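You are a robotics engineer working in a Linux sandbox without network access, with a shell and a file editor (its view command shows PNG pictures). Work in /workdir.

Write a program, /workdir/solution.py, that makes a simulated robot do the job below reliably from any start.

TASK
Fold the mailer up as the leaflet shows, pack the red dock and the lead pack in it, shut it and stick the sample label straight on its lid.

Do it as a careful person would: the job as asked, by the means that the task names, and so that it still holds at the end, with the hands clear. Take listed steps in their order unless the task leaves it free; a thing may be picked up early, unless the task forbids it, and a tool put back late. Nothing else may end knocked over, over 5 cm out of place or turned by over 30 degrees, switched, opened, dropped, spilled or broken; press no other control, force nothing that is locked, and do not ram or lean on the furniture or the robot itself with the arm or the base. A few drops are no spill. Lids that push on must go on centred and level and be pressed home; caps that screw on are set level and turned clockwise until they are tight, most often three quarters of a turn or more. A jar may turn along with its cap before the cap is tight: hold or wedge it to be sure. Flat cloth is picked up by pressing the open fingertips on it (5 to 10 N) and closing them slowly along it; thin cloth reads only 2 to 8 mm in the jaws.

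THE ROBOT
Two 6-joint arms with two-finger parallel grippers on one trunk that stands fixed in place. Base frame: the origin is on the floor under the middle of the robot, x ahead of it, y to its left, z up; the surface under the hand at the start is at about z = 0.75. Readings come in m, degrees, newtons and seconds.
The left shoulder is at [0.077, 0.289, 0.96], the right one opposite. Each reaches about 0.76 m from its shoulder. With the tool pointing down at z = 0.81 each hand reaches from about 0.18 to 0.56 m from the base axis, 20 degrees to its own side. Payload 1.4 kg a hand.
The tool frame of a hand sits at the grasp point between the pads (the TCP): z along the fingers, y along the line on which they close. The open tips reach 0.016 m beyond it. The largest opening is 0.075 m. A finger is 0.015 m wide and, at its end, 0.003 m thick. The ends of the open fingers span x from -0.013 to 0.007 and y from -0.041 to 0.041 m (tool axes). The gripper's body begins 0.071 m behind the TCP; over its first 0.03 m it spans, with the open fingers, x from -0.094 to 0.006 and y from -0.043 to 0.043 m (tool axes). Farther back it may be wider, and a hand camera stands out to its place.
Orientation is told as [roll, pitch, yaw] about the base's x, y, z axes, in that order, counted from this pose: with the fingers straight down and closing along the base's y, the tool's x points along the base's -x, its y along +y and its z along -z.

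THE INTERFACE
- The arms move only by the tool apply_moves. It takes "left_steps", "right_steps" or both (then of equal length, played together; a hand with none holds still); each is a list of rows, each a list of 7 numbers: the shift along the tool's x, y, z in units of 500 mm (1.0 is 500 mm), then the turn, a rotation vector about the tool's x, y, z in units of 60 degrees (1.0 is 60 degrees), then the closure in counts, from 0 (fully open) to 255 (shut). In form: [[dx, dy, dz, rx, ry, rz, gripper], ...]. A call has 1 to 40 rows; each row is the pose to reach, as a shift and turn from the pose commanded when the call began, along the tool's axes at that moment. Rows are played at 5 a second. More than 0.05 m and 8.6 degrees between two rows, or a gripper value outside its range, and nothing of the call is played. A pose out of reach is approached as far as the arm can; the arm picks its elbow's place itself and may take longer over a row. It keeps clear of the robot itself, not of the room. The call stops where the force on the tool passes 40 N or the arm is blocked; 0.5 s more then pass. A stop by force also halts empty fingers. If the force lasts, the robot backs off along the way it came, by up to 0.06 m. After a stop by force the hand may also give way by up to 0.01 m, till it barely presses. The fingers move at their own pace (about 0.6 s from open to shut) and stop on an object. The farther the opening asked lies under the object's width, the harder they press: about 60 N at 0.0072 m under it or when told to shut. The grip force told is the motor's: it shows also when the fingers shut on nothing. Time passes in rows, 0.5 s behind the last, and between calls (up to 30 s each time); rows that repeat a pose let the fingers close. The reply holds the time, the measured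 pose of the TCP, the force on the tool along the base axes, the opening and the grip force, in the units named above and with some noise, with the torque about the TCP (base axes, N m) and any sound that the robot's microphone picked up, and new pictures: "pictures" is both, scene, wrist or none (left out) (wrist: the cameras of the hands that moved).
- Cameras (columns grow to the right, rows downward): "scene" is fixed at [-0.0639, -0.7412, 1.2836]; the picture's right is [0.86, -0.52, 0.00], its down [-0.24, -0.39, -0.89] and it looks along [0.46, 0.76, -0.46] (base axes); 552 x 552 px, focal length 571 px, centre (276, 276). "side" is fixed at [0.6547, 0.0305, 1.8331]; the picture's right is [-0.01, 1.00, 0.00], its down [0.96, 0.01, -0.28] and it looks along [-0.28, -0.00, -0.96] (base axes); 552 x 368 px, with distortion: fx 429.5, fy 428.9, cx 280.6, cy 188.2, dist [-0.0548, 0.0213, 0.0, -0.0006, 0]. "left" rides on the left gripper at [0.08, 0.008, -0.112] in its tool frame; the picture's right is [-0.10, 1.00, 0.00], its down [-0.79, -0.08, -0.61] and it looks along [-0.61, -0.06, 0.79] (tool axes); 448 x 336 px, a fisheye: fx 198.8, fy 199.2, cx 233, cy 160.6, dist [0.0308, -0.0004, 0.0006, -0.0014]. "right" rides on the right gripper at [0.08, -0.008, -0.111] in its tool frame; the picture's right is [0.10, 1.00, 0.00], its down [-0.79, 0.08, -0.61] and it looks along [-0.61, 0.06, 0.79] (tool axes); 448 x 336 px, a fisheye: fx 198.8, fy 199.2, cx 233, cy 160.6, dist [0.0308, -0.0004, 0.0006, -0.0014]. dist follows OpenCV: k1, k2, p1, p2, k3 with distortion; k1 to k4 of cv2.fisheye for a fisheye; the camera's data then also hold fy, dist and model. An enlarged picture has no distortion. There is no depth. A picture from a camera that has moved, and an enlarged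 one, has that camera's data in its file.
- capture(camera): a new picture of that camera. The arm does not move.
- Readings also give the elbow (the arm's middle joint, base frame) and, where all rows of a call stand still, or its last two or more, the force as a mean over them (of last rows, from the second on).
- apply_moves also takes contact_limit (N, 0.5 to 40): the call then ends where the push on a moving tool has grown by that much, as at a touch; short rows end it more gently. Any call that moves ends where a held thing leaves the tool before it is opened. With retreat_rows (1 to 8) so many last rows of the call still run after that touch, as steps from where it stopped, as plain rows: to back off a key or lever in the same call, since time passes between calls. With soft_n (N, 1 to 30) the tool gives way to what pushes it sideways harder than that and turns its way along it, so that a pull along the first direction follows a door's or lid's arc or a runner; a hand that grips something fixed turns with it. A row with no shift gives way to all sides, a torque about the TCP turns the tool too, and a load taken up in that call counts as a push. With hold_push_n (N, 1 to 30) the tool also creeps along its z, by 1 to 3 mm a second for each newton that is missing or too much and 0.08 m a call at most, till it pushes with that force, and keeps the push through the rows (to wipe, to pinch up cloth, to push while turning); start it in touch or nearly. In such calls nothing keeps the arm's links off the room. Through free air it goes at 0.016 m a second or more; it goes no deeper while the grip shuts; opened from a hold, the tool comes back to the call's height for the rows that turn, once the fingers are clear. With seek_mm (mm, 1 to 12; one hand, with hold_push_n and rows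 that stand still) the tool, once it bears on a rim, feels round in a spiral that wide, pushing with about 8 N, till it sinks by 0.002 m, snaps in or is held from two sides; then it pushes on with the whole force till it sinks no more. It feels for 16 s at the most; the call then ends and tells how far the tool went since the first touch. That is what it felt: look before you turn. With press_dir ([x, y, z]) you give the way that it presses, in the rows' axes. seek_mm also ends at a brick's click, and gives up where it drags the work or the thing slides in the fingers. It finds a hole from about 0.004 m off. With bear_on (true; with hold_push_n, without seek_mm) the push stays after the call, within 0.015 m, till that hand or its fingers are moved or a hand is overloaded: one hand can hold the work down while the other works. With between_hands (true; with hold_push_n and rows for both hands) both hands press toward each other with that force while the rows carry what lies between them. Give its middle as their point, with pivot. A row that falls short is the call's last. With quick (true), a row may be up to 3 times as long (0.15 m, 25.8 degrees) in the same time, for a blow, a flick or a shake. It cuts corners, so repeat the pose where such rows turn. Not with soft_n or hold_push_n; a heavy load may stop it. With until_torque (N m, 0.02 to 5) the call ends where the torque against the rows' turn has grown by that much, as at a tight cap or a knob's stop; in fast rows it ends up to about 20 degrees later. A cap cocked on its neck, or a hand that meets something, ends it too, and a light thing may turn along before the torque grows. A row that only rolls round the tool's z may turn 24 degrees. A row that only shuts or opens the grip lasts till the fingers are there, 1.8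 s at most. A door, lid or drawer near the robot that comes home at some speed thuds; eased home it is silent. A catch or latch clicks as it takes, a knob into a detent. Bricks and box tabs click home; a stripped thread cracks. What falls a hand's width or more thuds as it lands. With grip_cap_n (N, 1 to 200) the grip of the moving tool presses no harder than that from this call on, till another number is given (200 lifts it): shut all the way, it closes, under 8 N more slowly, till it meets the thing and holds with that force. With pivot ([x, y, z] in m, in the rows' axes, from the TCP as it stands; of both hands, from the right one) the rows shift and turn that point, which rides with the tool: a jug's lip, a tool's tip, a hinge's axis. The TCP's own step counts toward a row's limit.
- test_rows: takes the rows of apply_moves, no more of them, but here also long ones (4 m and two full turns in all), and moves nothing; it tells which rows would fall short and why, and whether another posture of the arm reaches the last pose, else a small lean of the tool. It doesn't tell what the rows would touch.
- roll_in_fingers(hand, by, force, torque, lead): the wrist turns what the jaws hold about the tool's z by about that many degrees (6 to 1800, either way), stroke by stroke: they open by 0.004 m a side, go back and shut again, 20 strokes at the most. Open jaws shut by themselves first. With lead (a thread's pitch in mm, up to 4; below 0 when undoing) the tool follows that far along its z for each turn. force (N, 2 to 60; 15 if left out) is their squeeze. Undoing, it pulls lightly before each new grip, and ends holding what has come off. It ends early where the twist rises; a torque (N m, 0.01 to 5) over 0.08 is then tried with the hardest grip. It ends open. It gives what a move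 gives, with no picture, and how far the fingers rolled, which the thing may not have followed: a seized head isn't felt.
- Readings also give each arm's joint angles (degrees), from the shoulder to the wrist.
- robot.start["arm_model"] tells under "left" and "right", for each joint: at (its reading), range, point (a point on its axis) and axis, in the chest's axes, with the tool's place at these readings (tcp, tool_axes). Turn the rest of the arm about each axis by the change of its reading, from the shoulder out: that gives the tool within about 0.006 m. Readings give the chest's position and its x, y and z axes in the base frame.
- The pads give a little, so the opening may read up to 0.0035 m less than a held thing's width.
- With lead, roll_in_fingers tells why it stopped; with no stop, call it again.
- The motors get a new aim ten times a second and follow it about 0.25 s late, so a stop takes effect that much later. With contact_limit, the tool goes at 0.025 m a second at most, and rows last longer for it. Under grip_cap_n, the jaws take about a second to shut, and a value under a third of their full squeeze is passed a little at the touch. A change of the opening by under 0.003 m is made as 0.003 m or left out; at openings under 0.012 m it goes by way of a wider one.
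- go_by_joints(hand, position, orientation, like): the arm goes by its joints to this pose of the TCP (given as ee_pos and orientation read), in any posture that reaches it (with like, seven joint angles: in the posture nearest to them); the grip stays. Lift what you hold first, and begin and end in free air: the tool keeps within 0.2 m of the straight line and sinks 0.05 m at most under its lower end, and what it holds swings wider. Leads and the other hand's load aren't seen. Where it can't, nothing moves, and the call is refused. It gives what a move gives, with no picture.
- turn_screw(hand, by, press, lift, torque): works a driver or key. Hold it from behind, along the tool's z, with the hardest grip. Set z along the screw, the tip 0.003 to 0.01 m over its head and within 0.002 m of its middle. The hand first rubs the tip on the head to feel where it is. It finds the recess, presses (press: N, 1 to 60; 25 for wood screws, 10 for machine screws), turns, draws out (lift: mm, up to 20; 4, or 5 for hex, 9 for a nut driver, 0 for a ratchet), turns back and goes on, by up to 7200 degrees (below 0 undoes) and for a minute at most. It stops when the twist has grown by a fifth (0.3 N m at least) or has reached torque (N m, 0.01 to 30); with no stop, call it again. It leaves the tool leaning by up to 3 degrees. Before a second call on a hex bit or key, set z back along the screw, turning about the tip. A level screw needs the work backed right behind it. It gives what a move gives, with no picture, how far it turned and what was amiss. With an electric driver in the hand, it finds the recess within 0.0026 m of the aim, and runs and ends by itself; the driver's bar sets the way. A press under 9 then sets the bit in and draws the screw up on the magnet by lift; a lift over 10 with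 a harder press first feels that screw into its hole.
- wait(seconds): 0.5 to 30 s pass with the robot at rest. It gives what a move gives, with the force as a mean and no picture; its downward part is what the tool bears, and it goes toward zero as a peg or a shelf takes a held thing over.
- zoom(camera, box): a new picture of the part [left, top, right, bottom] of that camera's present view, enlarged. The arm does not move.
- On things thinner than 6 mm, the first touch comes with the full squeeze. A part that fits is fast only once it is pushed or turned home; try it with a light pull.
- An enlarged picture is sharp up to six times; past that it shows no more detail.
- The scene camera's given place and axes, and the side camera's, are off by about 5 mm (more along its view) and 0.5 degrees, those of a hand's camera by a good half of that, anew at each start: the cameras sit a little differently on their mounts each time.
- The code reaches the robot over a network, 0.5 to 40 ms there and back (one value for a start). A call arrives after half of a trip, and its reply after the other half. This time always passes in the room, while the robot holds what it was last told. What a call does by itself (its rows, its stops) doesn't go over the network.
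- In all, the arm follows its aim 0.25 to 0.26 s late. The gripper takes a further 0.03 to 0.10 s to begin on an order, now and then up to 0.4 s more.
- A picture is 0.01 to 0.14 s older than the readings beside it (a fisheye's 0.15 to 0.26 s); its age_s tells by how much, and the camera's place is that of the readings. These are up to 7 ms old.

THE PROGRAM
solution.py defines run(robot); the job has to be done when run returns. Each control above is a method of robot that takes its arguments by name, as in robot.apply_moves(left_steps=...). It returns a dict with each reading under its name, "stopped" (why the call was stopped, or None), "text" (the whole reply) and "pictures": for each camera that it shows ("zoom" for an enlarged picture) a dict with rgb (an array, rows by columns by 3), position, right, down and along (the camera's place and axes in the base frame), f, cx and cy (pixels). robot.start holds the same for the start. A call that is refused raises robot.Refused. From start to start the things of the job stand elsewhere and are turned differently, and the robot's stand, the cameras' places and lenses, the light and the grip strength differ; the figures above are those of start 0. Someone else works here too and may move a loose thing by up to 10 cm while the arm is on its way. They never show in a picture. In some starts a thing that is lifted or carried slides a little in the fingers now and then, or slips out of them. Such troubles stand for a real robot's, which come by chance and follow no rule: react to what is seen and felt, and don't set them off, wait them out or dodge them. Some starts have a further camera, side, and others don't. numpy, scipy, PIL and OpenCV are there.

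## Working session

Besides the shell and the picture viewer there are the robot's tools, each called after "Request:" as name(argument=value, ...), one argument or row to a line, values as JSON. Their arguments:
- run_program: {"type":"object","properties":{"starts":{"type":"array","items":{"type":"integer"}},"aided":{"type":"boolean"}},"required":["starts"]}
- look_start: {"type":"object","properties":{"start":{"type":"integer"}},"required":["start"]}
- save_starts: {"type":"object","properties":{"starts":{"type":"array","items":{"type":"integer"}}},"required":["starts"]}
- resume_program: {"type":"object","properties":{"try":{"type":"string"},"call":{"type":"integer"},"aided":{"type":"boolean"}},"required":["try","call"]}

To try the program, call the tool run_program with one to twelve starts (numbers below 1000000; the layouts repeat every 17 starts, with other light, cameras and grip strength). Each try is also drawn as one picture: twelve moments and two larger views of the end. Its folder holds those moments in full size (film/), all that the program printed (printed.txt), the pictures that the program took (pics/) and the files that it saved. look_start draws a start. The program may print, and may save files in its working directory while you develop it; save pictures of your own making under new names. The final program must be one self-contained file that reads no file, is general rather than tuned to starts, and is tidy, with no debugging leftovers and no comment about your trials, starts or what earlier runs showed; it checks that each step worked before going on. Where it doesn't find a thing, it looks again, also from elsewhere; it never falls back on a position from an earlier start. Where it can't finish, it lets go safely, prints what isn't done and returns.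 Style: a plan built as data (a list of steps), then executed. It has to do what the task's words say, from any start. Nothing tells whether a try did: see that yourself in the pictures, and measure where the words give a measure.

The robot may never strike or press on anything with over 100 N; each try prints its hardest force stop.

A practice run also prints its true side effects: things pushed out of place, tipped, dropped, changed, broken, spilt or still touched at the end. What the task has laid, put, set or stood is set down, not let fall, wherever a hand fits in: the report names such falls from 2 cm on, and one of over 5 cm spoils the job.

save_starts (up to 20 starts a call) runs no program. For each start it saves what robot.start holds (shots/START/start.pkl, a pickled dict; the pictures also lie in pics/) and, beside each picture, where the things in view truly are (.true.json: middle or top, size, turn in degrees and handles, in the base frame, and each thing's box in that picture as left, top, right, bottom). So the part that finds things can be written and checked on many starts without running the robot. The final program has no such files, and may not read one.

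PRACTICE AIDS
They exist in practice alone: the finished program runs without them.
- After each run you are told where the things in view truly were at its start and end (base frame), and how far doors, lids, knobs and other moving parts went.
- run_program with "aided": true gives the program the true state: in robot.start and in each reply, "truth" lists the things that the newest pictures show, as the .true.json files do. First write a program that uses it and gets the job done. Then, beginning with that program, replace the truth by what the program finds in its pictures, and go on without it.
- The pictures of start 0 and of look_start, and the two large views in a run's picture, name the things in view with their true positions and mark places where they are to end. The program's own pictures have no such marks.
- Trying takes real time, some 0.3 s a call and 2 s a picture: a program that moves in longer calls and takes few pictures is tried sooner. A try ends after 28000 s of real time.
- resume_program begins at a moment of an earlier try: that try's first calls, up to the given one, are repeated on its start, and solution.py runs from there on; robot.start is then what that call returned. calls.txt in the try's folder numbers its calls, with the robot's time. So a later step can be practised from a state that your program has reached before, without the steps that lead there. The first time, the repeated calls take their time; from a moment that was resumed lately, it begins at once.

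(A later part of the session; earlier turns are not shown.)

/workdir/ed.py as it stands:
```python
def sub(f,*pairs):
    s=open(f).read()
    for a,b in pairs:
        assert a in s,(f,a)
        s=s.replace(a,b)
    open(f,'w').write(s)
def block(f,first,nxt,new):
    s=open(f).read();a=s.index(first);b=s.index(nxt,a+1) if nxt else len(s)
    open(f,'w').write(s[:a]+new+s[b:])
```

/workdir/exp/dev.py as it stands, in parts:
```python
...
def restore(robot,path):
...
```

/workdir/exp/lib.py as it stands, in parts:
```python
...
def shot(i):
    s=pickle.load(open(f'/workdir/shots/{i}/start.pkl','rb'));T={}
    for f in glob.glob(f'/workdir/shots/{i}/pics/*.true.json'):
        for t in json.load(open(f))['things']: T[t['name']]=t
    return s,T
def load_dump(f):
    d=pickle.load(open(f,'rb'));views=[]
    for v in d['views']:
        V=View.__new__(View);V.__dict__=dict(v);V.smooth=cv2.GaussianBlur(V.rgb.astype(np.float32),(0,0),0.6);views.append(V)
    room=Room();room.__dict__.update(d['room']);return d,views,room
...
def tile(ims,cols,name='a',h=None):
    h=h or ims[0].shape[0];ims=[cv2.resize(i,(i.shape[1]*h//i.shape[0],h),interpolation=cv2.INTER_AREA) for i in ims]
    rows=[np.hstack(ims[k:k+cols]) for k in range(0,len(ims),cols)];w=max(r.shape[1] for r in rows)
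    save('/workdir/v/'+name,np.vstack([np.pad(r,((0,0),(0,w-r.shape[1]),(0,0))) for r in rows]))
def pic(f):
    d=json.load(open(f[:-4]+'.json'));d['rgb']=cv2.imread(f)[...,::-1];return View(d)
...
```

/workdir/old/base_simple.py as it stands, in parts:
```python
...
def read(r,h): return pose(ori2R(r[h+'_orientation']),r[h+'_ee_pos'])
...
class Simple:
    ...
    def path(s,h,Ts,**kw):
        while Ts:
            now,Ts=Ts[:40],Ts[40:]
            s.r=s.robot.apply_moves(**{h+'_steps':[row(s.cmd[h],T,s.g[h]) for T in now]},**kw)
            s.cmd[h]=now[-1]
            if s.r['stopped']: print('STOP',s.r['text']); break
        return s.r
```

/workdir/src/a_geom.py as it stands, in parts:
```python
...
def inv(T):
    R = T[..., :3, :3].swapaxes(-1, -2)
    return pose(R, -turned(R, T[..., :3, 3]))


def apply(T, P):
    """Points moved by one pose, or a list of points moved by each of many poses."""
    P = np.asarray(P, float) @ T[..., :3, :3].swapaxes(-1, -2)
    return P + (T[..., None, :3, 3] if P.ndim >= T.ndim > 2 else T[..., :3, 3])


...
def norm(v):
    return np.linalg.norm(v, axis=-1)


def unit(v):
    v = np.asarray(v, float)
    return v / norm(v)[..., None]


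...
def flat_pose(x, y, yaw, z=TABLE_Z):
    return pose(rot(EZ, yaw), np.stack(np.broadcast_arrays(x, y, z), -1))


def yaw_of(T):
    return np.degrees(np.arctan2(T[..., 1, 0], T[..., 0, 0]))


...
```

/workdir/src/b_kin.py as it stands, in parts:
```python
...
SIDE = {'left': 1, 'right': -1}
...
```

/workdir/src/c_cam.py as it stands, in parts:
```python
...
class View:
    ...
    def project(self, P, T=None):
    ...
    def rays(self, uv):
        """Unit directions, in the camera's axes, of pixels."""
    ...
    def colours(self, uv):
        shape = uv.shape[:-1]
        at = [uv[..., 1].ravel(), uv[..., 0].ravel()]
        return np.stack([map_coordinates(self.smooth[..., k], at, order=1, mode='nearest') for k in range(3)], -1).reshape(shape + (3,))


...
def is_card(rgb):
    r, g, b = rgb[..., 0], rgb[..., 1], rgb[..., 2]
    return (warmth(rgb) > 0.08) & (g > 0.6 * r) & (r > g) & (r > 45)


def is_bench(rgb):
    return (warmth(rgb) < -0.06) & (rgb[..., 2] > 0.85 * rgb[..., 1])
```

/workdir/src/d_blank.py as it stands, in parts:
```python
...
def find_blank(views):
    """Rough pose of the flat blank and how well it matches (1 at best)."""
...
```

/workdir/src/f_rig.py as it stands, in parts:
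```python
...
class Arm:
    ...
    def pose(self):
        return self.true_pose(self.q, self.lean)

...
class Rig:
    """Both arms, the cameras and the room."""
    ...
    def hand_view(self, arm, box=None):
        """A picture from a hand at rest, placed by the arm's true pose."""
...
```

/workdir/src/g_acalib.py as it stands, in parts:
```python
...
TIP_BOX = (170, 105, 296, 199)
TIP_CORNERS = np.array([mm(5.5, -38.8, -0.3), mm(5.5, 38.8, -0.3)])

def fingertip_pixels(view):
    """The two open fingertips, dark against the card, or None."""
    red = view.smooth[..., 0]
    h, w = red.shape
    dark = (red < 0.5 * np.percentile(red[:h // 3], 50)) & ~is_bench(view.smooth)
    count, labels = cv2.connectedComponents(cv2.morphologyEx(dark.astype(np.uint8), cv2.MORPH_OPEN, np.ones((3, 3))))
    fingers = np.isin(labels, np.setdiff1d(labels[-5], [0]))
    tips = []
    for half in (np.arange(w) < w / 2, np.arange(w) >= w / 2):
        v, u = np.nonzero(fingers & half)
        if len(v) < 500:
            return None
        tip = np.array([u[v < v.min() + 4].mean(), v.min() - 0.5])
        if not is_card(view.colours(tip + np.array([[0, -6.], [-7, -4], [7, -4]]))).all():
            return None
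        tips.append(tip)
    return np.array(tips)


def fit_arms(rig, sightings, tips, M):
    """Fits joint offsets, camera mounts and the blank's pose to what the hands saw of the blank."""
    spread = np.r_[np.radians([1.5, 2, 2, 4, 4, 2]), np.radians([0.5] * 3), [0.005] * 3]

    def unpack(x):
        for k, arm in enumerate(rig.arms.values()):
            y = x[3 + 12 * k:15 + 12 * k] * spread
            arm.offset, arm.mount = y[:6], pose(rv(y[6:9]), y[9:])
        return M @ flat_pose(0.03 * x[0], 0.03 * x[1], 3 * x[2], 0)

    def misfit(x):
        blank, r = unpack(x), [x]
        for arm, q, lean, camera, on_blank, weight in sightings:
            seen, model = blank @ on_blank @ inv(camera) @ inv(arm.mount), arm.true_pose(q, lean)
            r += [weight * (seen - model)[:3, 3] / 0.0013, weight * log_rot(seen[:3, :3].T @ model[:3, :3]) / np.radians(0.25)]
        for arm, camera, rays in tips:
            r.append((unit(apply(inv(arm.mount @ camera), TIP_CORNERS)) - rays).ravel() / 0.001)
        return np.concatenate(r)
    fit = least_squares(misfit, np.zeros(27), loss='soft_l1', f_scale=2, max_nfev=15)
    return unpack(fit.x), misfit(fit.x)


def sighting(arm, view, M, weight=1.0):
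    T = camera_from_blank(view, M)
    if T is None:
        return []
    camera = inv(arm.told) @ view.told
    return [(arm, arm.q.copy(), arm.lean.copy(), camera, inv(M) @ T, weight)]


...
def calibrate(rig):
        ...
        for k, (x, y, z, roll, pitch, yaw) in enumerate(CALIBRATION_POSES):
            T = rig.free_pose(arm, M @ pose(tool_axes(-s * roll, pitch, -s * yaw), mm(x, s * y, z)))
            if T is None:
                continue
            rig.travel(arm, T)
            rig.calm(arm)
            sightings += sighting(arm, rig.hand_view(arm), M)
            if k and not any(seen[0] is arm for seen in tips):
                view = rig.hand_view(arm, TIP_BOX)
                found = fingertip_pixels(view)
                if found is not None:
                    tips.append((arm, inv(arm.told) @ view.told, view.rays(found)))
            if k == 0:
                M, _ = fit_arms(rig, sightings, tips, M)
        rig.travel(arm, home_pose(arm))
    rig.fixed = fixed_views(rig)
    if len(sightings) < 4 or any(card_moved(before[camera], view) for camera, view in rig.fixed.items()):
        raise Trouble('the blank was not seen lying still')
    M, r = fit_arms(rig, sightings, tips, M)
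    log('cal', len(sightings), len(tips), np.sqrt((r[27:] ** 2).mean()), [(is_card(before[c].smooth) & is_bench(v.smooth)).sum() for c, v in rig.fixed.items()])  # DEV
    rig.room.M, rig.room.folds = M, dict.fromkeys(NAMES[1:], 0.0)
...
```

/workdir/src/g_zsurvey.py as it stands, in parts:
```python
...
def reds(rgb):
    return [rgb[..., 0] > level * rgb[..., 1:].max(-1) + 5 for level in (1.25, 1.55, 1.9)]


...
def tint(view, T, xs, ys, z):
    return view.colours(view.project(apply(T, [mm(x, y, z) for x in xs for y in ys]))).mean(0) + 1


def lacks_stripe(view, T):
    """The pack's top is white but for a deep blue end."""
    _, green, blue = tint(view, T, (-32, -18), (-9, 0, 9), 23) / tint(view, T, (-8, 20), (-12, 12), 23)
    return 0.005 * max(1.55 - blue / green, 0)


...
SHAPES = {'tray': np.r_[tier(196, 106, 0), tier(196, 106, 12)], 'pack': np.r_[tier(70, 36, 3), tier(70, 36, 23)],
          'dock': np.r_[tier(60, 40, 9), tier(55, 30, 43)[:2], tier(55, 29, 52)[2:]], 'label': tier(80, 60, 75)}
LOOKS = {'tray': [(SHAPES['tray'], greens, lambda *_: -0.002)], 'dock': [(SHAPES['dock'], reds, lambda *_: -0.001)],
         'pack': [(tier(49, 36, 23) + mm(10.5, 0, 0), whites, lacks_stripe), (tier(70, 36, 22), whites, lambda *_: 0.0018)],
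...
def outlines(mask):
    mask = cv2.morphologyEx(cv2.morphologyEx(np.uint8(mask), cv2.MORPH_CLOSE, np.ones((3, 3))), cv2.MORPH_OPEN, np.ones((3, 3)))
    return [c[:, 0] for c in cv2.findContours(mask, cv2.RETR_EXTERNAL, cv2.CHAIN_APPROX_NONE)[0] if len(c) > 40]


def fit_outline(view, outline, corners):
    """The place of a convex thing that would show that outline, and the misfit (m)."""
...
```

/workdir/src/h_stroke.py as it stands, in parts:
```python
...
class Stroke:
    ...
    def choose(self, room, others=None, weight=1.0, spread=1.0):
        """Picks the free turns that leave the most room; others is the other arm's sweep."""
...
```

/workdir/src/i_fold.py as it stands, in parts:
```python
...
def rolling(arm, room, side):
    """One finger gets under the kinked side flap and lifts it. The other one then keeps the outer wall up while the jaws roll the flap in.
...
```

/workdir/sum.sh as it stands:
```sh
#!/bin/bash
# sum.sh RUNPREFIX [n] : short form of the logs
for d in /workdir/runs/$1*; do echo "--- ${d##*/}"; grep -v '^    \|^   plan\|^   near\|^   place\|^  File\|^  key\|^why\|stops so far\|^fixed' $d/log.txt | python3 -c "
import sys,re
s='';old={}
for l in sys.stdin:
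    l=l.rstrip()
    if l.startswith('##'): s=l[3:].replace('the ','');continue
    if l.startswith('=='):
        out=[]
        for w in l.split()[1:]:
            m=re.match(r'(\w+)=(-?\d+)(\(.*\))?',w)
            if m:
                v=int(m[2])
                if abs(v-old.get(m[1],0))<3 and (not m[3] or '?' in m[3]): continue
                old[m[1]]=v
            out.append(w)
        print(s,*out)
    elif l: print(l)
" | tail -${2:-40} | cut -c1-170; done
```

View /workdir/v/a.png

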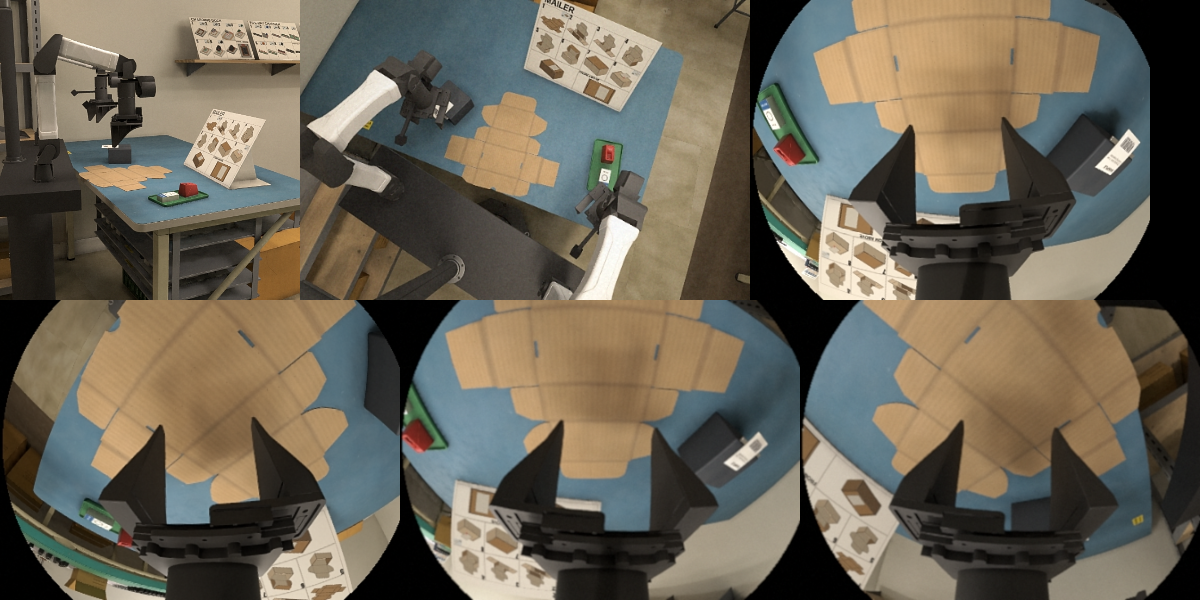

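```bash
cd /workdir && cat > exp/t_cal.py <<'EOF'
exec(open('/workdir/exp/lib.py').read())
def recal(run,verbose=True):
    A=pickle.load(open('/workdir/runs/%s/auto.pkl'%run,'rb'));last=min([n for n in A if pickle.loads(A[n])[4]['M'] is not None]+[44])
    class R: start=shot(3)[0];Refused=Exception
    files=[f for f in sorted(glob.glob('/workdir/runs/%s/pics/*.png'%run)) if 0<int(os.path.basename(f)[:3])<last]
    M,score=find_blank([pic(f) for f in files[:2] if 'scene' in f or 'side' in f])
    main=Rig(R);S=[];tips=[];ims=[];first=set()
    for f in files:
        n,cam=os.path.basename(f)[:-4].split('_');n=int(n)
        if cam in SIDE or cam=='zoom':
            hand=cam if cam in SIDE else hand
            a=restore(R,'%s@%d'%(run,max(k for k in A if k<=n)))[0].arms[hand];arm=main.arms[hand];arm.q,arm.lean,arm.told=a.q,a.lean,a.told;V=pic(f)
            if cam=='zoom':
                found=fingertip_pixels(V);im=V.rgb.copy()
                if found is not None:
                    tips.append((arm,inv(arm.told)@V.told,V.rays(found)))
                    for p in found: cv2.circle(im,tuple(np.int32(p)),6,(255,0,0),1)
                ims.append(im)
            else:
                V.T=arm.pose@arm.mount@inv(arm.told)@V.told;S+=sighting(arm,V,M)
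                if hand not in first: first.add(hand);M,_=fit_arms(main,S,tips,M)
    M,r=fit_arms(main,S,tips,M)
    if verbose: print(run,score,M[:2,3],yaw_of(M));print(r[:27].round(1));print(r[27:].reshape(-1,6).round(1))
    return ims,r,main
if __name__=='__main__': tile(sum((recal(r)[0] for r in sys.argv[1:]),[]),4,h=220)
EOF
rm -f v/a.png; python3 exp/t_cal.py 081_start49
```

```text
081_start49 0.5390414595603943 [0.372 0.024] 18.886935993427866
[  0.5  -0.6   0.9  -5.4  -0.2  -1.3   0.5   0.2  -0.5   1.9   1.5   1.4   5.8 -16.8   1.2   4.8  -2.1  -0.9   1.2  -0.1   2.6   1.1  -1.7   1.6 -14.3 -17.1  10.1]
[[  -1.2    0.5    0.2    0.9   -0.7    1.2]
 [  43.4  -13.4    0.8    0.5    0.5    1.6]
 [  16.9    3.     3.6    1.    -5.7    1.9]
 [ -17.   -16.7   36.7    0.     0.9   -2.6]
 [ -32.7   -8.9  -18.7   -4.3    2.9   -0.3]
 [  12.7    9.6   -4.2   -2.5   -1.5   -1.2]
 [ -17.5  -67.5    6.3   -8.8   -2.1   -1.1]
 [   4.7 -116.9   -5.9  -17.3   -1.     3.3]
 [  -3.8    4.7  -38.4  -13.   -11.6   -0.7]
 [  -0.2   19.    21.3    0.5    1.9   -1.8]
 [   4.7   17.1   17.     2.3   10.1    1.3]
 [   5.4  -74.8   -9.5  -36.7  130.5   19.9]
 [ -14.5  -16.3   -6.4 -495.7  246.4   53.8]]
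```

View /workdir/v/a.png

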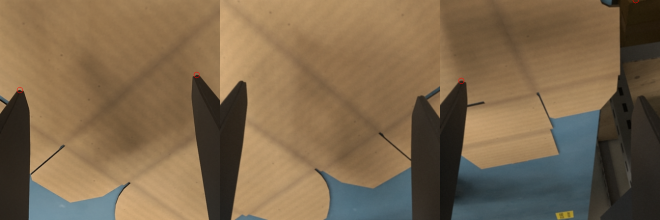

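```bash
cd /workdir && sed -n 1,44p src/c_cam.py; cat runs/081_start49/pics/009_zoom.json | tr -d ' \n' | cut -c1-600; ls runs/081_start49/pics/*.png | head -24 | xargs -n1 basename | tr '\n' ' '
```

```text
# ---------------------------------------------------------------- cameras
class View:
    """One picture with its camera."""

    def __init__(self, data):
        self.rgb = np.asarray(data['rgb'])
        axes = np.array([data['right'], data['down'], data['along']], float).T
        self.told = pose(Rotation.from_matrix(axes).as_matrix(), data['position'])
        self.T = self.told.copy()
        self.f = np.array([data['f'], data.get('fy', data['f'])], float)
        self.c = np.array([data['cx'], data['cy']], float) - 0.5
        self.dist = data.get('dist')
        self.fisheye = data.get('model') == 'fisheye'
        self.size = np.array(self.rgb.shape[1::-1])
        self.smooth = cv2.GaussianBlur(self.rgb.astype(np.float32), (0, 0), 0.6)

    def project(self, P, T=None):
        T = self.T if T is None else T
        d = (np.asarray(P, float) - T[:3, 3]) @ T[:3, :3]
        xy, z, k = d[..., :2], d[..., 2:], self.dist
        if self.fisheye:
            r = np.linalg.norm(xy, axis=-1, keepdims=True) + 1e-12
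            t = np.arctan2(r, z)
            u = np.minimum(t, 1.6) ** 2
            xy = xy / r * t * (1 + u * (k[0] + u * (k[1] + u * (k[2] + u * k[3]))))
        else:
            xy = xy / np.maximum(z, 1e-3)
            if k is not None:
                u = np.minimum((xy ** 2).sum(-1, keepdims=True), 2.0)
                xy = xy * (1 + u * (k[0] + u * (k[1] + u * k[4])))
        return self.c + self.f * xy

    def rays(self, uv):
        """Unit directions, in the camera's axes, of pixels."""
        seen = (np.asarray(uv, float) - self.c) / self.f
        r = np.linalg.norm(seen, axis=-1, keepdims=True) + 1e-12
        t, k = r, self.dist
        for _ in range(6 if k is not None else 0):
            u = np.minimum(t, 1.5) ** 2
            t = r / (1 + u * (k[0] + u * (k[1] + u * (k[2] + u * k[3] if self.fisheye else k[4]))))
        if not self.fisheye:
            t = np.arctan(t)
        return np.concatenate([seen / r * np.sin(t), np.cos(t)], -1)

{"position":[0.2908,0.1141,0.9348],"right":[0.5528,0.8332,0.0095],"down":[0.6435,-0.4341,0.6305],"along":[0.5295,-0.3424,-0.7762],"f":668.8,"cx":223.8,"cy":255.3,"age_s":0.155}
000_left.png 000_right.png 000_scene.png 000_side.png 002_scene.png 003_side.png 005_left.png 008_left.png 009_zoom.png 011_left.png 014_left.png 016_left.png 019_left.png 021_right.png 024_right.png 025_zoom.png 027_right.png 028_zoom.png 031_right.png 033_right.png 036_right.png 038_scene.png 039_side.png 041_left.png 
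```

```bash
cd /workdir && cat > /tmp/t.py <<'EOF'
src=open('/workdir/exp/t_cal.py').read().replace("__name__=='__main__'","0").replace("tips.append((arm,inv(arm.told)@V.told,V.rays(found)))","print(n,hand,(unit(apply(inv(inv(arm.told)@V.told),TIP_CORNERS))-V.rays(found)).round(3).tolist(),(inv(arm.told)@V.told)[:3,3])")
exec(src)
recal('081_start49')
EOF
python3 /tmp/t.py
```

```text
9 left [[-0.382, -0.383, -0.369], [-0.482, -0.241, -0.063]] [-0.011  0.029 -0.136]
28 right [[-0.65, -0.287, -1.022], [-1.033, 0.023, -0.394]] [ 0.076 -0.057 -0.063]
081_start49 0.5390414595603943 [0.342 0.068] 17.06172997042203
[ 0.  -0.   1.3 -1.9  0.1 -0.7  0.1 -0.   0.7  0.2  1.1 -0.2  1.8 -0.5  0.   0.2 -0.9 -0.4  0.   0.1  0.6  2.4  1.4  0.2  1.1 -0.3  2.9]
[[-0.3 -3.5  1.5  0.2  1.8  1.6]
 [ 1.5 -8.3  1.1  1.3  0.6  1.9]
 [-0.3  1.9 -2.1  6.9 -4.4  1.2]
 [-5.9 -3.2  2.  -0.  -3.6 -4.6]
 [ 0.7  0.8 -0.7 -4.6 10.7 -1.1]
 [ 0.9  0.8 -3.5 -1.9 -0.9 -0.9]
 [ 1.   3.8 -0.6 -2.6 -1.8 -0.2]
 [ 0.2 -0.  -1.7 -1.  -1.7 -0.3]
 [-1.4 -2.2  1.4 -7.3 -1.1 -0. ]
 [-4.2  2.4  2.3  3.5  1.3 -1.1]
 [ 2.7  0.8 -0.5  5.5  9.3  1.9]]
```

```bash
cd /workdir && cat > /tmp/t.py <<'EOF'
exec(open('/workdir/exp/lib.py').read())
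for run in ('081_start49','081_start48'):
  A=pickle.load(open('/workdir/runs/%s/auto.pkl'%run,'rb'))
  print(sorted(A)[:16])
  for f in sorted(glob.glob('/workdir/runs/%s/pics/0[01]*_left.png'%run))[1:]:
    n=int(os.path.basename(f)[:3]);k=max(k for k in A if k<=n);told=pickle.loads(A[k])[1]['left']['told'];print(n,k,(inv(told)@pic(f).told)[:3,3],told[:3,3])
EOF
python3 /tmp/t.py; head -12 runs/081_start49/calls.txt | cut -c1-120
```

```text
[1, 4, 6, 9, 11, 13, 15, 17, 19, 22, 25, 27, 29, 31, 34, 39]
5 4 [ 0.08   0.008 -0.128] [0.377 0.077 0.859]
8 6 [ 0.08   0.008 -0.128] [0.361 0.068 0.809]
11 11 [ 0.151  0.089 -0.159] [0.424 0.056 0.814]
14 13 [ 0.077 -0.02  -0.118] [0.329 0.199 0.823]
16 15 [ 0.047 -0.04  -0.106] [0.322 0.144 0.813]
19 19 [ 0.115 -0.161  0.039] [0.292 0.281 0.953]
[1, 4, 6, 9, 11, 13, 15, 17, 19, 22, 24, 26, 28, 30, 33, 38]
5 4 [ 0.081  0.008 -0.126] [0.496 0.008 0.867]
8 6 [ 0.081  0.009 -0.127] [0.466 0.038 0.809]
11 11 [ 0.164  0.098 -0.155] [ 0.504 -0.028  0.822]
14 13 [ 0.068 -0.026 -0.125] [0.55  0.144 0.828]
16 15 [ 0.054 -0.036 -0.109] [0.505 0.117 0.811]
19 19 [-0.061 -0.137  0.048] [0.303 0.279 0.953]
1 1.8 s apply_moves
2 1.8 s capture
3 1.9 s capture
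4 4.8 s apply_moves
5 4.8 s capture
6 7.7 s apply_moves
7 7.7 s capture
8 7.8 s zoom
9 10.4 s apply_moves
10 10.4 s capture
11 13.6 s apply_moves
12 13.6 s capture
```

```bash
cd /workdir && cat >> exp/lib.py <<'EOF'

def pictures(run):
    """(call, camera, file) of each picture that the program took"""
    calls=[int(l.split()[0]) for l in open('/workdir/runs/%s/calls.txt'%run) if l.split()[-1] in('capture','zoom')]
    files=sorted((f for f in glob.glob('/workdir/runs/%s/pics/*.png'%run) if not os.path.basename(f).startswith('000_')),key=lambda f:int(os.path.basename(f).split('_')[0]))
    return [(n,os.path.basename(f)[:-4].split('_')[1],f) for n,f in zip(calls[-len(files):],files)]
EOF
cat > /tmp/e.py <<'EOF'
from ed import *
sub('exp/t_cal.py',("""    files=[f for f in sorted(glob.glob('/workdir/runs/%s/pics/*.png'%run)) if 0<int(os.path.basename(f)[:3])<last]
    M,score=find_blank([pic(f) for f in files[:2] if 'scene' in f or 'side' in f])""","""    P=pictures(run);P=P[:[k for k,p in enumerate(P) if p[1]=='scene'][1]]
    M,score=find_blank([pic(f) for n,c,f in P if c in('scene','side')])"""),
("""    for f in files:
        n,cam=os.path.basename(f)[:-4].split('_');n=int(n)
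""","""    for n,cam,f in P:
"""))
EOF
PYTHONPATH=. python3 /tmp/e.py; python3 exp/t_cal.py 081_start49 081_start50
```

```text
081_start49 0.5390414595603943 [0.342 0.082] 18.028973046948725
[  0.2   0.3   0.4  -1.7  -1.1   0.8  -0.    0.1   1.8   0.9   0.8   0.5  -0.4  -0.    0.6   2.8  -0.1   0.3  -0.5   0.6 -12.8   0.6  -0.2  59.8  -3.6  -0.7   0.2]
[[ -1.   -0.    1.2  -0.6   0.3  -0.2]
 [ -0.2   0.5  -0.2   0.2   0.5   0.2]
 [ -0.1  -0.4  -1.1   0.2  -1.2   0.2]
 [ -0.9   0.1   0.   -0.8   0.5  -0.8]
 [  0.8  -0.   -1.   -0.2   0.8   1.9]
 [  0.9   0.3   0.7   1.9  -1.3  -0.3]
 [ -5.3   3.7   3.3  -0.3   0.2   0.6]
 [ -2.5 -12.5   3.1   0.5   0.7  -0.5]
 [  4.1 -17.1  -4.1  -0.9  -0.4   0.6]
 [ -0.   -4.6  -3.1  -0.9  -0.1   1.6]
 [  0.6   4.4  -7.4   1.8  -3.9  -0.9]
 [  4.8  16.1   2.6  -1.8   0.3   0.8]
 [  0.1  -0.2   0.   -0.    0.2   0. ]
 [ -2.3  -9.1  -1.9 -10.1  10.9   6.7]]
081_start50 0.7927554845809937 [0.251 0.345] 31.077557712506074
[ 0.   0.   0.1 -0.2 -0.4  0.   0.3 -0.1  0.9  0.2  0.2  0.2  0.4 -0.5  0.2  1.6 -0.4 -0.1 -0.8  0.5 -0.9  0.2 -0.1 -0.3  0.   0.5 -0.1]
[[-0.2  0.3  0.5  0.   0.6 -0.4]
 [ 0.5  0.1 -0.3  0.1 -0.5 -0.3]
 [-0.5  0.4 -0.  -0.1  0.3  0.1]
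 [ 1.1 -0.7 -0.1 -0.7  0.1  0. ]
 [-0.7 -0.2 -0.2  0.3 -0.5  0.9]
 [-0.1 -0.  -0.  -0.1  0.   0.1]
 [ 0.1 -0.2  0.  -0.2  0.1  0.1]]
```

```bash
cd /workdir && cat > /tmp/e.py <<'EOF'
from ed import *
block('src/g_acalib.py','def fingertip_pixels','def fit_arms','''def fingertips(arm, view):
    """The directions in which the camera sees both open fingertips, dark against card or bench: a list that is empty if it does not."""
    light, camera = view.smooth.max(-1), inv(arm.told) @ view.told
    h, w = light.shape
    dark = (light < 0.5 * np.percentile(light[:h // 3], 60)) & ~is_bench(view.smooth)
    labels = cv2.connectedComponents(cv2.morphologyEx(dark.astype(np.uint8), cv2.MORPH_OPEN, np.ones((3, 3))))[1]
    fingers, tips = np.isin(labels, np.setdiff1d(labels[-5], [0])), []
    for half in (np.arange(w) < w / 2, np.arange(w) >= w / 2):
        v, u = np.nonzero(fingers & half)
        if len(v) < 500:
            return []
        tips.append([u[v < v.min() + 4].mean(), v.min() - 0.5])
    around, rays = view.colours(np.array(tips)[:, None] + [[0, -6], [-7, -4], [7, -4]]), view.rays(tips)
    off = rays - unit(apply(inv(camera), TIP_CORNERS))
    likely = (is_card(around) | is_bench(around)).all() and norm(off).max() < 0.1 and norm(off[0] - off[1]) < 0.04
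    return [(arm, camera, rays)] * bool(likely)


''')
sub('src/g_acalib.py',("""                view = rig.hand_view(arm, TIP_BOX)
                found = fingertip_pixels(view)
                if found is not None:
                    tips.append((arm, inv(arm.told) @ view.told, view.rays(found)))
""","""                tips += fingertips(arm, rig.hand_view(arm, TIP_BOX))
"""))
sub('exp/t_cal.py',("""                found=fingertip_pixels(V);im=V.rgb.copy()
                if found is not None:
                    tips.append((arm,inv(arm.told)@V.told,V.rays(found)))
                    for p in found: cv2.circle(im,tuple(np.int32(p)),6,(255,0,0),1)
                ims.append(im)
""","""                found=fingertips(arm,V);tips+=found;ims.append(V.rgb)
                print(hand[0],[(f[2]-unit(apply(inv(f[1]),TIP_CORNERS))) for f in found] and (lambda o:(norm(o).max().round(3).item(),norm(o[0]-o[1]).round(3).item()))(found[0][2]-unit(apply(inv(found[0][1]),TIP_CORNERS))),end=' ')
"""),("    if verbose: print(","    print(run,len(S),len(tips),np.sqrt((r[27:]**2).mean()).round(2),abs(r).max().round(1))\n    if verbose: print("),("recal(r)[0]","recal(r,False)[0]"))
EOF
PYTHONPATH=. python3 /tmp/e.py; python3 exp/t_cal.py $(cd runs; ls -d 081*)
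cat > exp/t_dock.py <<'EOF'
exec(open('/workdir/exp/lib.py').read())
log=lambda *a:None
for run in sorted(sum((glob.glob('/workdir/runs/%s*'%p) for p in sys.argv[1:]),[])):
    out=[]
    for f in sorted(glob.glob(run+'/close_*.pkl')):
        d,views,room=load_dump(f);V=views[0];best=[]
        for mask in reds(V.smooth):
            for o in outlines(mask):
                T,m=fit_outline(V,o,SHAPES['dock'])
                if T is not None and m<0.004:
                    M=np.zeros(mask.shape,np.uint8);cv2.fillPoly(M,[o],1);c=np.median(V.smooth[M>0],0);best.append((round(m*1e3,1),round(float(c[0]/c[1:].max()),1),round(float(c[1]/c[2]),1)))
        if best: out.append('%.1f:%.1f/%.1f'%min(best))
    print(run[-7:],*out)
EOF
python3 exp/t_dock.py 081 074
```

```text
l (0.013, 0.008) r [] r [] r (0.018, 0.009) r [] r [] 081_start46 8 2 0.58 2.7
l (0.021, 0.019) r (0.014, 0.008) 081_start47 12 2 0.67 2.1
l (0.048, 0.03) r (0.035, 0.015) 081_start48 12 2 0.65 1.9
l (0.006, 0.011) r [] r [] 081_start49 12 1 0.67 2.0
l (0.024, 0.009) r [] 081_start50 6 1 0.38 1.6
l (0.013, 0.007) r (0.017, 0.003) 081_start51 12 2 0.76 3.1
l (0.029, 0.018) r (0.031, 0.019) r (0.032, 0.019) r (0.031, 0.02) r [] r (0.031, 0.02) 081_start52 12 5 0.8 2.4
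l (0.021, 0.007) l [] l [] l (0.021, 0.009) l (0.02, 0.008) r (0.018, 0.005) 081_start53 12 4 0.67 2.5
l (0.02, 0.012) r (0.009, 0.005) 081_start54 12 2 0.64 2.2
l (0.018, 0.013) r (0.01, 0.011) 081_start55 12 2 0.69 2.3
l (0.025, 0.021) r (0.034, 0.025) 081_start56 12 2 0.54 1.6
l (0.019, 0.011) r (0.013, 0.007) 081_start57 12 2 0.76 2.3
start34 2.0:1.3/1.6 0.6:3.1/1.4 0.5:2.5/1.2 2.9:1.4/1.9 2.6:1.4/1.9 2.7:1.4/1.9 3.0:1.4/2.0 2.6:1.4/1.8 3.1:1.4/1.9
start35 1.2:2.5/1.4 3.4:1.4/3.1 0.5:2.8/1.4 3.0:1.4/2.2 3.2:1.4/2.1 2.9:1.4/2.0 3.0:1.5/3.1 2.8:1.5/3.2 3.2:1.5/2.2
start36
start37
start38 0.5:2.6/1.3 3.7:1.4/1.7 2.9:1.4/1.8 3.6:1.4/1.8 3.2:1.4/1.8 3.1:1.4/1.8
start39
start40 3.4:1.4/2.5 1.6:2.7/1.2 0.4:2.3/1.2 1.9:2.7/1.2 0.5:2.1/1.2 0.6:2.5/1.1 0.5:2.6/1.2 1.0:2.4/1.1 0.7:2.5/1.1 0.6:2.5/1.1
start41 1.1:3.0/1.3 1.0:2.0/1.1 0.5:3.0/1.5 0.8:2.8/1.1
start42
start43
start44
start45
start46 1.9:2.3/1.2 1.2:2.0/1.1 0.8:2.2/1.1 0.9:2.8/1.1
start47 3.7:1.4/1.7 0.6:3.4/1.4 0.6:3.4/1.4 1.2:3.2/1.2 0.6:3.5/1.4 0.5:3.4/1.4 0.7:3.5/1.4 0.6:3.5/1.4 0.5:3.5/1.4 0.5:3.0/1.4 0.5:3.5/1.4
start48 0.3:3.0/1.3 2.0:2.7/1.4 0.5:2.5/1.4 3.7:1.4/3.0 0.5:3.1/1.4 1.1:2.8/1.3 3.5:1.4/3.0 3.9:1.4/3.0
start49
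start50
start51
start52 0.7:2.8/1.3 0.5:2.7/1.4 1.0:2.9/1.2
start53 0.6:2.8/1.4 0.6:2.8/1.5 1.1:3.4/1.4 3.8:1.3/1.5 2.3:1.4/3.1 3.3:1.4/3.2 3.2:1.4/2.9
start54 0.5:2.9/1.2 1.5:2.5/1.2 0.4:3.2/1.3 0.8:2.7/1.3 0.4:3.1/1.3 1.1:3.0/1.2
start55 3.1:1.3/1.6 2.7:1.5/2.9 0.4:2.7/1.5 0.9:3.2/1.3
start56
start57
```

```bash
cd /workdir && cat > /tmp/e.py <<'EOF'
from ed import *
sub('src/g_acalib.py',("norm(off[0] - off[1]) < 0.04","norm(off[0] - off[1]) < 0.05"))
sub('src/g_zsurvey.py',("(SHAPES['dock'], reds, lambda *_: -0.001)","(SHAPES['dock'], reds, too_brown)"),
("def lacks_stripe(",'''def too_brown(view, T):
    """Card in warm light comes near the dock's hue, but not near its depth."""
    red, green, _ = tint(view, T, (-15, 0, 15), (-8, 8), 35)
    return 1.0 if red < 1.7 * green else -0.001


def lacks_stripe('''))
EOF
PYTHONPATH=. python3 /tmp/e.py; ./sum.sh 081_start56 70 | cut -c1-130; ./sum.sh 081_start57 70 | cut -c1-130
```

```text
--- 081_start56
blank 0.88
cal 12 2 0.5461417273831415 [np.int64(0), np.int64(0)]
   find tray 3.8
   find pack 3.8
   find dock 0.9
   find label 2.3
   ! 54 right hand out of reach, approached as far as the arm can: row 10 (row 10: the arm would meet the other arm; short by 0.00
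TROUBLE a move fell short: out of reach
raise front wall @62 t93 q0.59/1 front=14 M 410 146 13
raise front wall @80 t121 q0.61/1 front=50 M 411 146 13
set front wall upright @97 t161 q0.59/1 front=85 M 412 146 13
lift a wing @108 t182 q0.57/1 front=78 M 380 91 11
set front wall upright @125 t220 q0.58/1 front=86 M 380 92 11
lift a wing @137 t241 q0.56/1 M 388 81 7
TROUBLE the right hand lost its way
lift a wing @156 t266 q0.59/1 WR=50 M 388 81 7
raise back wall @178 t319 q0.71/1 back=80 BEL=-14 BER=-12 lid=-51(-94?) M 389 81 6
fold in left back ear @197 t355 q0.71/1 back=72 BEL=87 M 388 81 7
fold in right back ear @217 t392 q0.73/1 back=68 BER=88 M 391 79 7
fold in left front ear @236 t426 q0.70/1 front=77 FEL=92 M 390 79 6
fold in right front ear @253 t459 q0.72/1 FER=89 M 390 79 6
kink left flap @270 t484 q0.74/1 IL=15 M 390 79 6
straighten front wall @280 t500 q0.73/1 front=87(92?) M 390 79 6
straighten back wall @290 t517 q0.75/1 back=77 M 390 80 6
roll in left wall @302 t544 q0.74/1 M 410 18 1
   ! 337 heard: click
roll in left wall @344 t612 q0.66/1 back=90 BEL=90 front=90 IL=90 OL=90 TL=90 M 415 18 1
TROUBLE the right hand lost its way
kink right flap @360 t634 q0.67/1 M 415 18 1
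TROUBLE the right hand lost its way
kink right flap @378 t657 q0.68/1 lid=-59 M 414 18 1
kink right flap @395 t681 q0.67/1 M 414 18 1
kink right flap @413 t705 q0.68/1 M 413 18 1
TROUBLE the right hand lost its way
kink right flap @430 t728 q0.65/1 M 417 16 1
TROUBLE the right hand lost its way
kink right flap @447 t750 q0.67/1 TR=2(-2) M 416 17 1
TROUBLE the right hand lost its way
kink right flap @464 t773 q0.67/1 IR=-2(2) TR=3(-2) M 414 17 1
TROUBLE the right hand lost its way
kink right flap @482 t796 q0.68/1 IR=-2(2) TR=3(-2) M 415 17 1
TROUBLE the right hand lost its way
kink right flap @499 t820 q0.67/1 IR=-3(2) TR=4(-2) M 413 18 1
kink right flap @518 t845 q0.65/1 IR=1(5) TR=1(-5) M 414 18 1
Traceback (most recent call last):
<run_path>.Trouble: could not kink the right flap
--- 081_start57
blank 0.92
cal 12 2 0.7620057858110812 [np.int64(0), np.int64(0)]
   find tray 0.6
   find pack 2.8
   find dock 1.4
   find label 2.1
raise front wall @57 t81 q0.63/1 front=6 M 346 46 33
raise front wall @77 t110 q0.67/1 front=48 M 347 46 33
set front wall upright @92 t148 q0.65/1 front=90 FEL=-12 FER=-12 M 347 46 33
lift a wing @102 t169 q0.64/1 M 373 118 5
lift a wing @120 t196 q0.67/1 WL=10 M 373 119 5
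lift a wing @137 t222 q0.65/1 WL=30 M 372 118 5
raise back wall @158 t275 q0.74/1 back=84 BEL=-28 BER=-27 lid=-52(-101?) M 373 115 5
fold in left back ear @179 t313 q0.75/1 back=80 BEL=96 M 372 119 5
fold in right back ear @199 t350 q0.76/1 back=68 BER=90 M 372 116 5
fold in left front ear @217 t383 q0.75/1 front=78 FEL=89 M 372 119 5
fold in right front ear @236 t416 q0.76/1 FER=91 M 373 118 5
TROUBLE the left hand lost its way
kink left flap @252 t438 q0.77/1 lid=-63 TL=2(-1) M 373 119 5
kink left flap @267 t461 q0.77/1 IL=20(13) TL=1(5) M 373 120 5
straighten front wall @276 t477 q0.79/1 front=91 IL=20(13) TL=1(5) M 373 119 5
straighten back wall @285 t493 q0.79/1 back=80(87?) IL=19(13) TL=1(5) M 373 119 5
roll in left wall @295 t516 q0.79/1 IL=18(13) TL=1(5) M 442 34 13
   ! 325 heard: click
roll in left wall @335 t579 q0.76/1 back=90 BEL=90 IL=90(86) OL=90 TL=90(93) M 443 35 13
TROUBLE the right hand lost its way
kink right flap @352 t601 q0.77/1 IL=90(86) TL=90(93) M 443 35 13
TROUBLE the right hand lost its way
kink right flap @369 t625 q0.77/1 IL=90(86) TL=90(93) M 443 36 13
TROUBLE the right hand lost its way
kink right flap @386 t648 q0.78/1 IL=90(86) TL=90(93) M 443 35 13
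TROUBLE the right hand lost its way
kink right flap @403 t671 q0.75/1 IL=90(86) TL=90(93) M 443 35 13
TROUBLE the right hand lost its way
kink right flap @420 t694 q0.78/1 IL=90(86) IR=-3(-0) TL=90(93) M 443 36 13
TROUBLE the right hand lost its way
kink right flap @437 t717 q0.77/1 IL=90(86) IR=-4(-0) TL=90(93) TR=4(-0) M 443 36 13
TROUBLE the right hand lost its way
kink right flap @454 t740 q0.78/1 IL=90(86) IR=-6(-0) TL=90(93) TR=5(-0) M 443 36 13
TROUBLE the right hand lost its way
kink right flap @471 t763 q0.78/1 IL=90(86) IR=-7(-0) TL=90(93) TR=6(-0) M 442 36 13
TROUBLE the right hand lost its way
kink right flap @488 t786 q0.77/1 IL=90(86) IR=-7(-0) TL=90(93) TR=7(-0) M 443 36 13
TROUBLE the right hand lost its way
kink right flap @505 t809 q0.77/1 IL=90(86) IR=-8(-0) TL=90(93) TR=7(-0) M 443 36 13
Traceback (most recent call last):
<run_path>.Trouble: could not kink the right flap
```

```bash
cd /workdir && rm -f v/a.png; cat > /tmp/t.py <<'EOF'
exec(open('/workdir/exp/lib.py').read())
ims=[]
for run,calls in (('081_start56',(3,108,137,302,518)),('081_start57',(3,102,295,352,505))):
    P=[p for p in pictures(run)]
    L=sorted(glob.glob('/workdir/runs/%s/look_*.pkl'%run))
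    for c in calls:
        f=min(L,key=lambda f:abs(int(f[-7:-4])-c));d,views,room=load_dump(f)
        V=views[-1];im=V.rgb.copy()
        for n,T in room.places.items():
            cv2.polylines(im,[cv2.convexHull(np.int32(V.project(apply(T,SHAPES[n]))))],True,(255,255,0),1)
        ims.append(im)
    print(run,{n:(T[:2,3].round(3),yaw_of(T).round()) for n,T in room.places.items()},len(views))
tile(ims,5,h=170)
EOF
python3 /tmp/t.py; awk '/## kink the right/{n++} n==1||n==3' runs/081_start57/log.txt | cut -c1-140; ls runs/081_start57/film | head -20 | tr '\n' ' '
```

```text
081_start56 {'dock': (array([ 0.543, -0.173]), np.float64(87.0)), 'label': (array([0.292, 0.475]), np.float64(30.0))} 3
081_start57 {'tray': (array([ 0.377, -0.229]), np.float64(116.0)), 'pack': (array([ 0.398, -0.272]), np.float64(113.0)), 'dock': (array([ 0.357, -0.189]), np.float64(-60.0)), 'label': (array([0.306, 0.448]), np.float64(-21.0))} 3
## kink the right flap
   plan right 0 0.0 [0. 0. 0. 0. 0.] 0.0 [0. 0. 0. 0. 0.]
   near 0.79 [1.3 1.3 1.1] [ 0.6 -0.2  0. ]
    feel [5.]
    feel [-1.1  5. ]
     4 @343 [  3. -23.   3.] [0.] -0/-0 [6, 6] 91/88 w 50 50
     5 @344 [  5. -29.  10.] [-0.5] -0/-0 [13, 13] 91/88 w 50 50
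TROUBLE the right hand lost its way
== @352 t601 q0.77/1 back=90 BEL=90 BER=90 front=90 FEL=90 FER=91 IL=90(86) lid=-64 OL=90 TL=90(93) WL=31 M 443 35 13
## kink the right flap
   plan right 0 0.0 [0. 0. 0. 0. 0.] 0.0 [0. 0. 0. 0. 0.]
   near 0.73 [1.6 1.9 0.5] [0.8 0.2 0.3]
    feel [5.]
    feel [-1.7  5. ]
     4 @377 [  4. -23.   3.] [0.] -0/-0 [6, 6] 91/88 w 50 50
     5 @378 [  8. -27.  10.] [-0.5] -0/-0 [13, 13] 91/88 w 50 50
TROUBLE the right hand lost its way
== @386 t648 q0.78/1 back=90 BEL=90 BER=91 front=90 FEL=90 FER=91 IL=90(86) lid=-65 OL=90 TL=90(93) WL=32 M 443 35 13
00_0s.png 01_20s.png 02_49s.png 03_89s.png 04_116s.png 05_178s.png 06_231s.png 07_341s.png 08_429s.png 09_529s.png 10_726s.png 11_809s.png 
```

View /workdir/v/a.png

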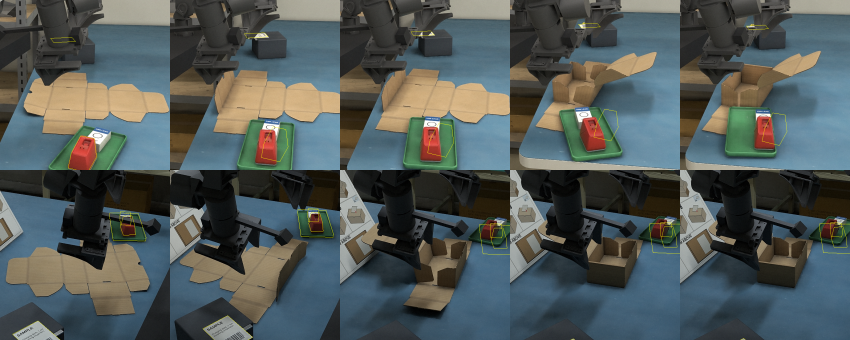

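```bash
cd /workdir && awk '/## roll in the right/{n++} n>=1&&n<=3' runs/081_start51/log.txt | grep -v "^     \|feel\|near" | cut -c1-130 | head -30; grep -A2 "## roll in" runs/081_start*/log.txt | grep "plan" | sed 's/runs.081_start//; s/.log.txt-   plan//; s/\[[^]]*\]//g' | tr -s ' ' | tr '\n' ';'
```

```text
## roll in the right wall
   plan right 3 1.26 [0. 0. 0.] 1.05 [-0.7  0.4  0.8 -0.3 -0.7]
   place 0.9 1.7 1.26 [0.393 0.   ] 2
   plan left 0.0 [0.]
== @380 t652 q0.78/1 back=90 BEL=90 BER=92 front=90 FEL=90 FER=90 IL=90(86) IR=28 lid=-55 OL=90 TL=90(94) WL=42 M 397 -1 1
## roll in the right wall
   plan right 3 1.03 [0. 0. 0.] 0.9 [-0.7  0.4  0.3  0.8 -1.8]
   place 0.4 0.3 1.03 [0.394 0.017] 0
   plan left 0.0 [0.]
== @390 t679 q0.78/1 back=90 BEL=90 BER=92 front=90 FEL=90 FER=91 IL=90(86) IR=27 lid=-55 OL=90 TL=90(94) WL=41 M 394 5 -1
## roll in the right wall
   plan right 3 0.94 [0. 0. 0.] 1.04 [-0.7  0.4  0.3  0.6 -1. ]
why right [0. 0. 0.]
  key 11 room 0.0  strain 0.0  other 0.6
  key 12 room 0.0  strain 0.0  other 0.6
  key 13 room 0.0  strain 0.0  other 0.9
  key 15 room 0.0  strain 0.0  other 0.5
  key 16 room 0.0  strain 0.0  other 0.5
  key 17 room 0.0  strain 0.0  other 0.5
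  key 18 room 0.0  strain 0.0  other 0.5
  key 19 room 0.0  strain 0.0  other 0.5
  key 20 room 0.0  strain 0.0  other 0.4
why left [-0.7  0.4  0.3  0.6 -1. ]
  key 1 room 1.0 ball10@[-6. 64. 68.] strain 0.0  other 0.0
  key 2 room 1.0 ball18@[-5. 68. 76.] strain 0.0  other 0.0
  key 3 room 1.0 ball18@[-5. 68. 76.] strain 0.0  other 0.0
  key 4 room 1.0 ball18@[-5. 68. 76.] strain 0.0  other 0.0
  key 5 room 1.0 ball18@[-5. 68. 76.] strain 0.0  other 0.0
  key 6 room 1.0 ball18@[-5. 68. 76.] strain 0.0  other 0.0
  key 7 room 1.0 ball18@[-5. 68. 76.] strain 0.0  other 0.0
46 left 3 0.96 0.33 ;46 left 1 0.41 0.29 ;46 right 2 0.69 0.64 ;46 right 2 0.67 0.66 ;47 left 3 1.45 0.12 ;47 left 0 0.28 0.22 ;47 right 3 0.71 0.58 ;47 right 1 0.22 0.53 ;47 right 2 0.47 0.64 ;48 left 0 0.0 0.16 ;48 right 1 0.57 0.51 ;51 left 3 1.21 0.37 ;51 left 0 0.25 0.44 ;51 right 3 1.26 1.05 ;51 right 3 1.03 0.9 ;51 right 3 0.94 1.04 ;51 right 3 1.1 1.13 ;51 right 3 1.02 0.99 ;51 right 3 1.13 0.99 ;52 left 1 0.54 0.46 ;52 right 1 0.37 0.56 ;52 right 1 0.33 0.47 ;53 left 0 0.11 0.26 ;53 right 3 0.95 0.55 ;53 right 1 0.34 0.56 ;53 right 1 0.58 0.59 ;54 left 3 1.25 0.15 ;54 left 0 0.04 0.03 ;54 right 3 0.72 0.67 ;54 right 2 0.63 0.57 ;55 left 2 1.76 0.29 ;55 left 2 0.4 0.27 ;55 right 3 0.69 0.77 ;55 right 3 0.63 0.8 ;55 right 3 0.46 0.72 ;56 left 2 1.57 0.15 ;56 left 0 0.35 0.37 ;57 left 1 2.32 0.46 ;57 left 0 0.36 0.38 ;
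```

```bash
cd /workdir && cat > exp/t_map.py <<'EOF'
exec(open('/workdir/exp/lib.py').read())
log=lambda *a:None
class R: start=shot(3)[0];Refused=Exception
rig,_=restore(R,sys.argv[1]);room=rig.room;side=sys.argv[2];room.things={}
for a in rig.arms.values(): a.offset*=0
for yaw in (-20,-10,0,10,20,30):
    print('yaw',yaw,end=': ')
    for x in (.37,.40,.43,.46,.49):
        row=[]
        for y in (-.12,-.06,0,.06,.12,.18):
            room.M=flat_pose(x,y,yaw);row.append(min(9,int(10*rolling(rig.arms[side],room,side).choose(room).tight)))
        print(int(x*1e3),''.join(map(str,row)),end='  ')
    print()
EOF
python3 exp/t_map.py 081_start51@390 right
```

```text
yaw -20: 370 999999  400 741000  430 000000  460 000002  490 000009  
yaw -10: 370 999999  400 631000  430 000000  460 000000  490 000009  
yaw 0: 370 999975  400 100000  430 000000  460 000000  490 000000  
yaw 10: 370 975200  400 000000  430 000000  460 000000  490 000009  
yaw 20: 370 000000  400 000000  430 000000  460 000000  490 000009  
yaw 30: 370 000000  400 000000  430 000000  460 000009  490 000039  
```

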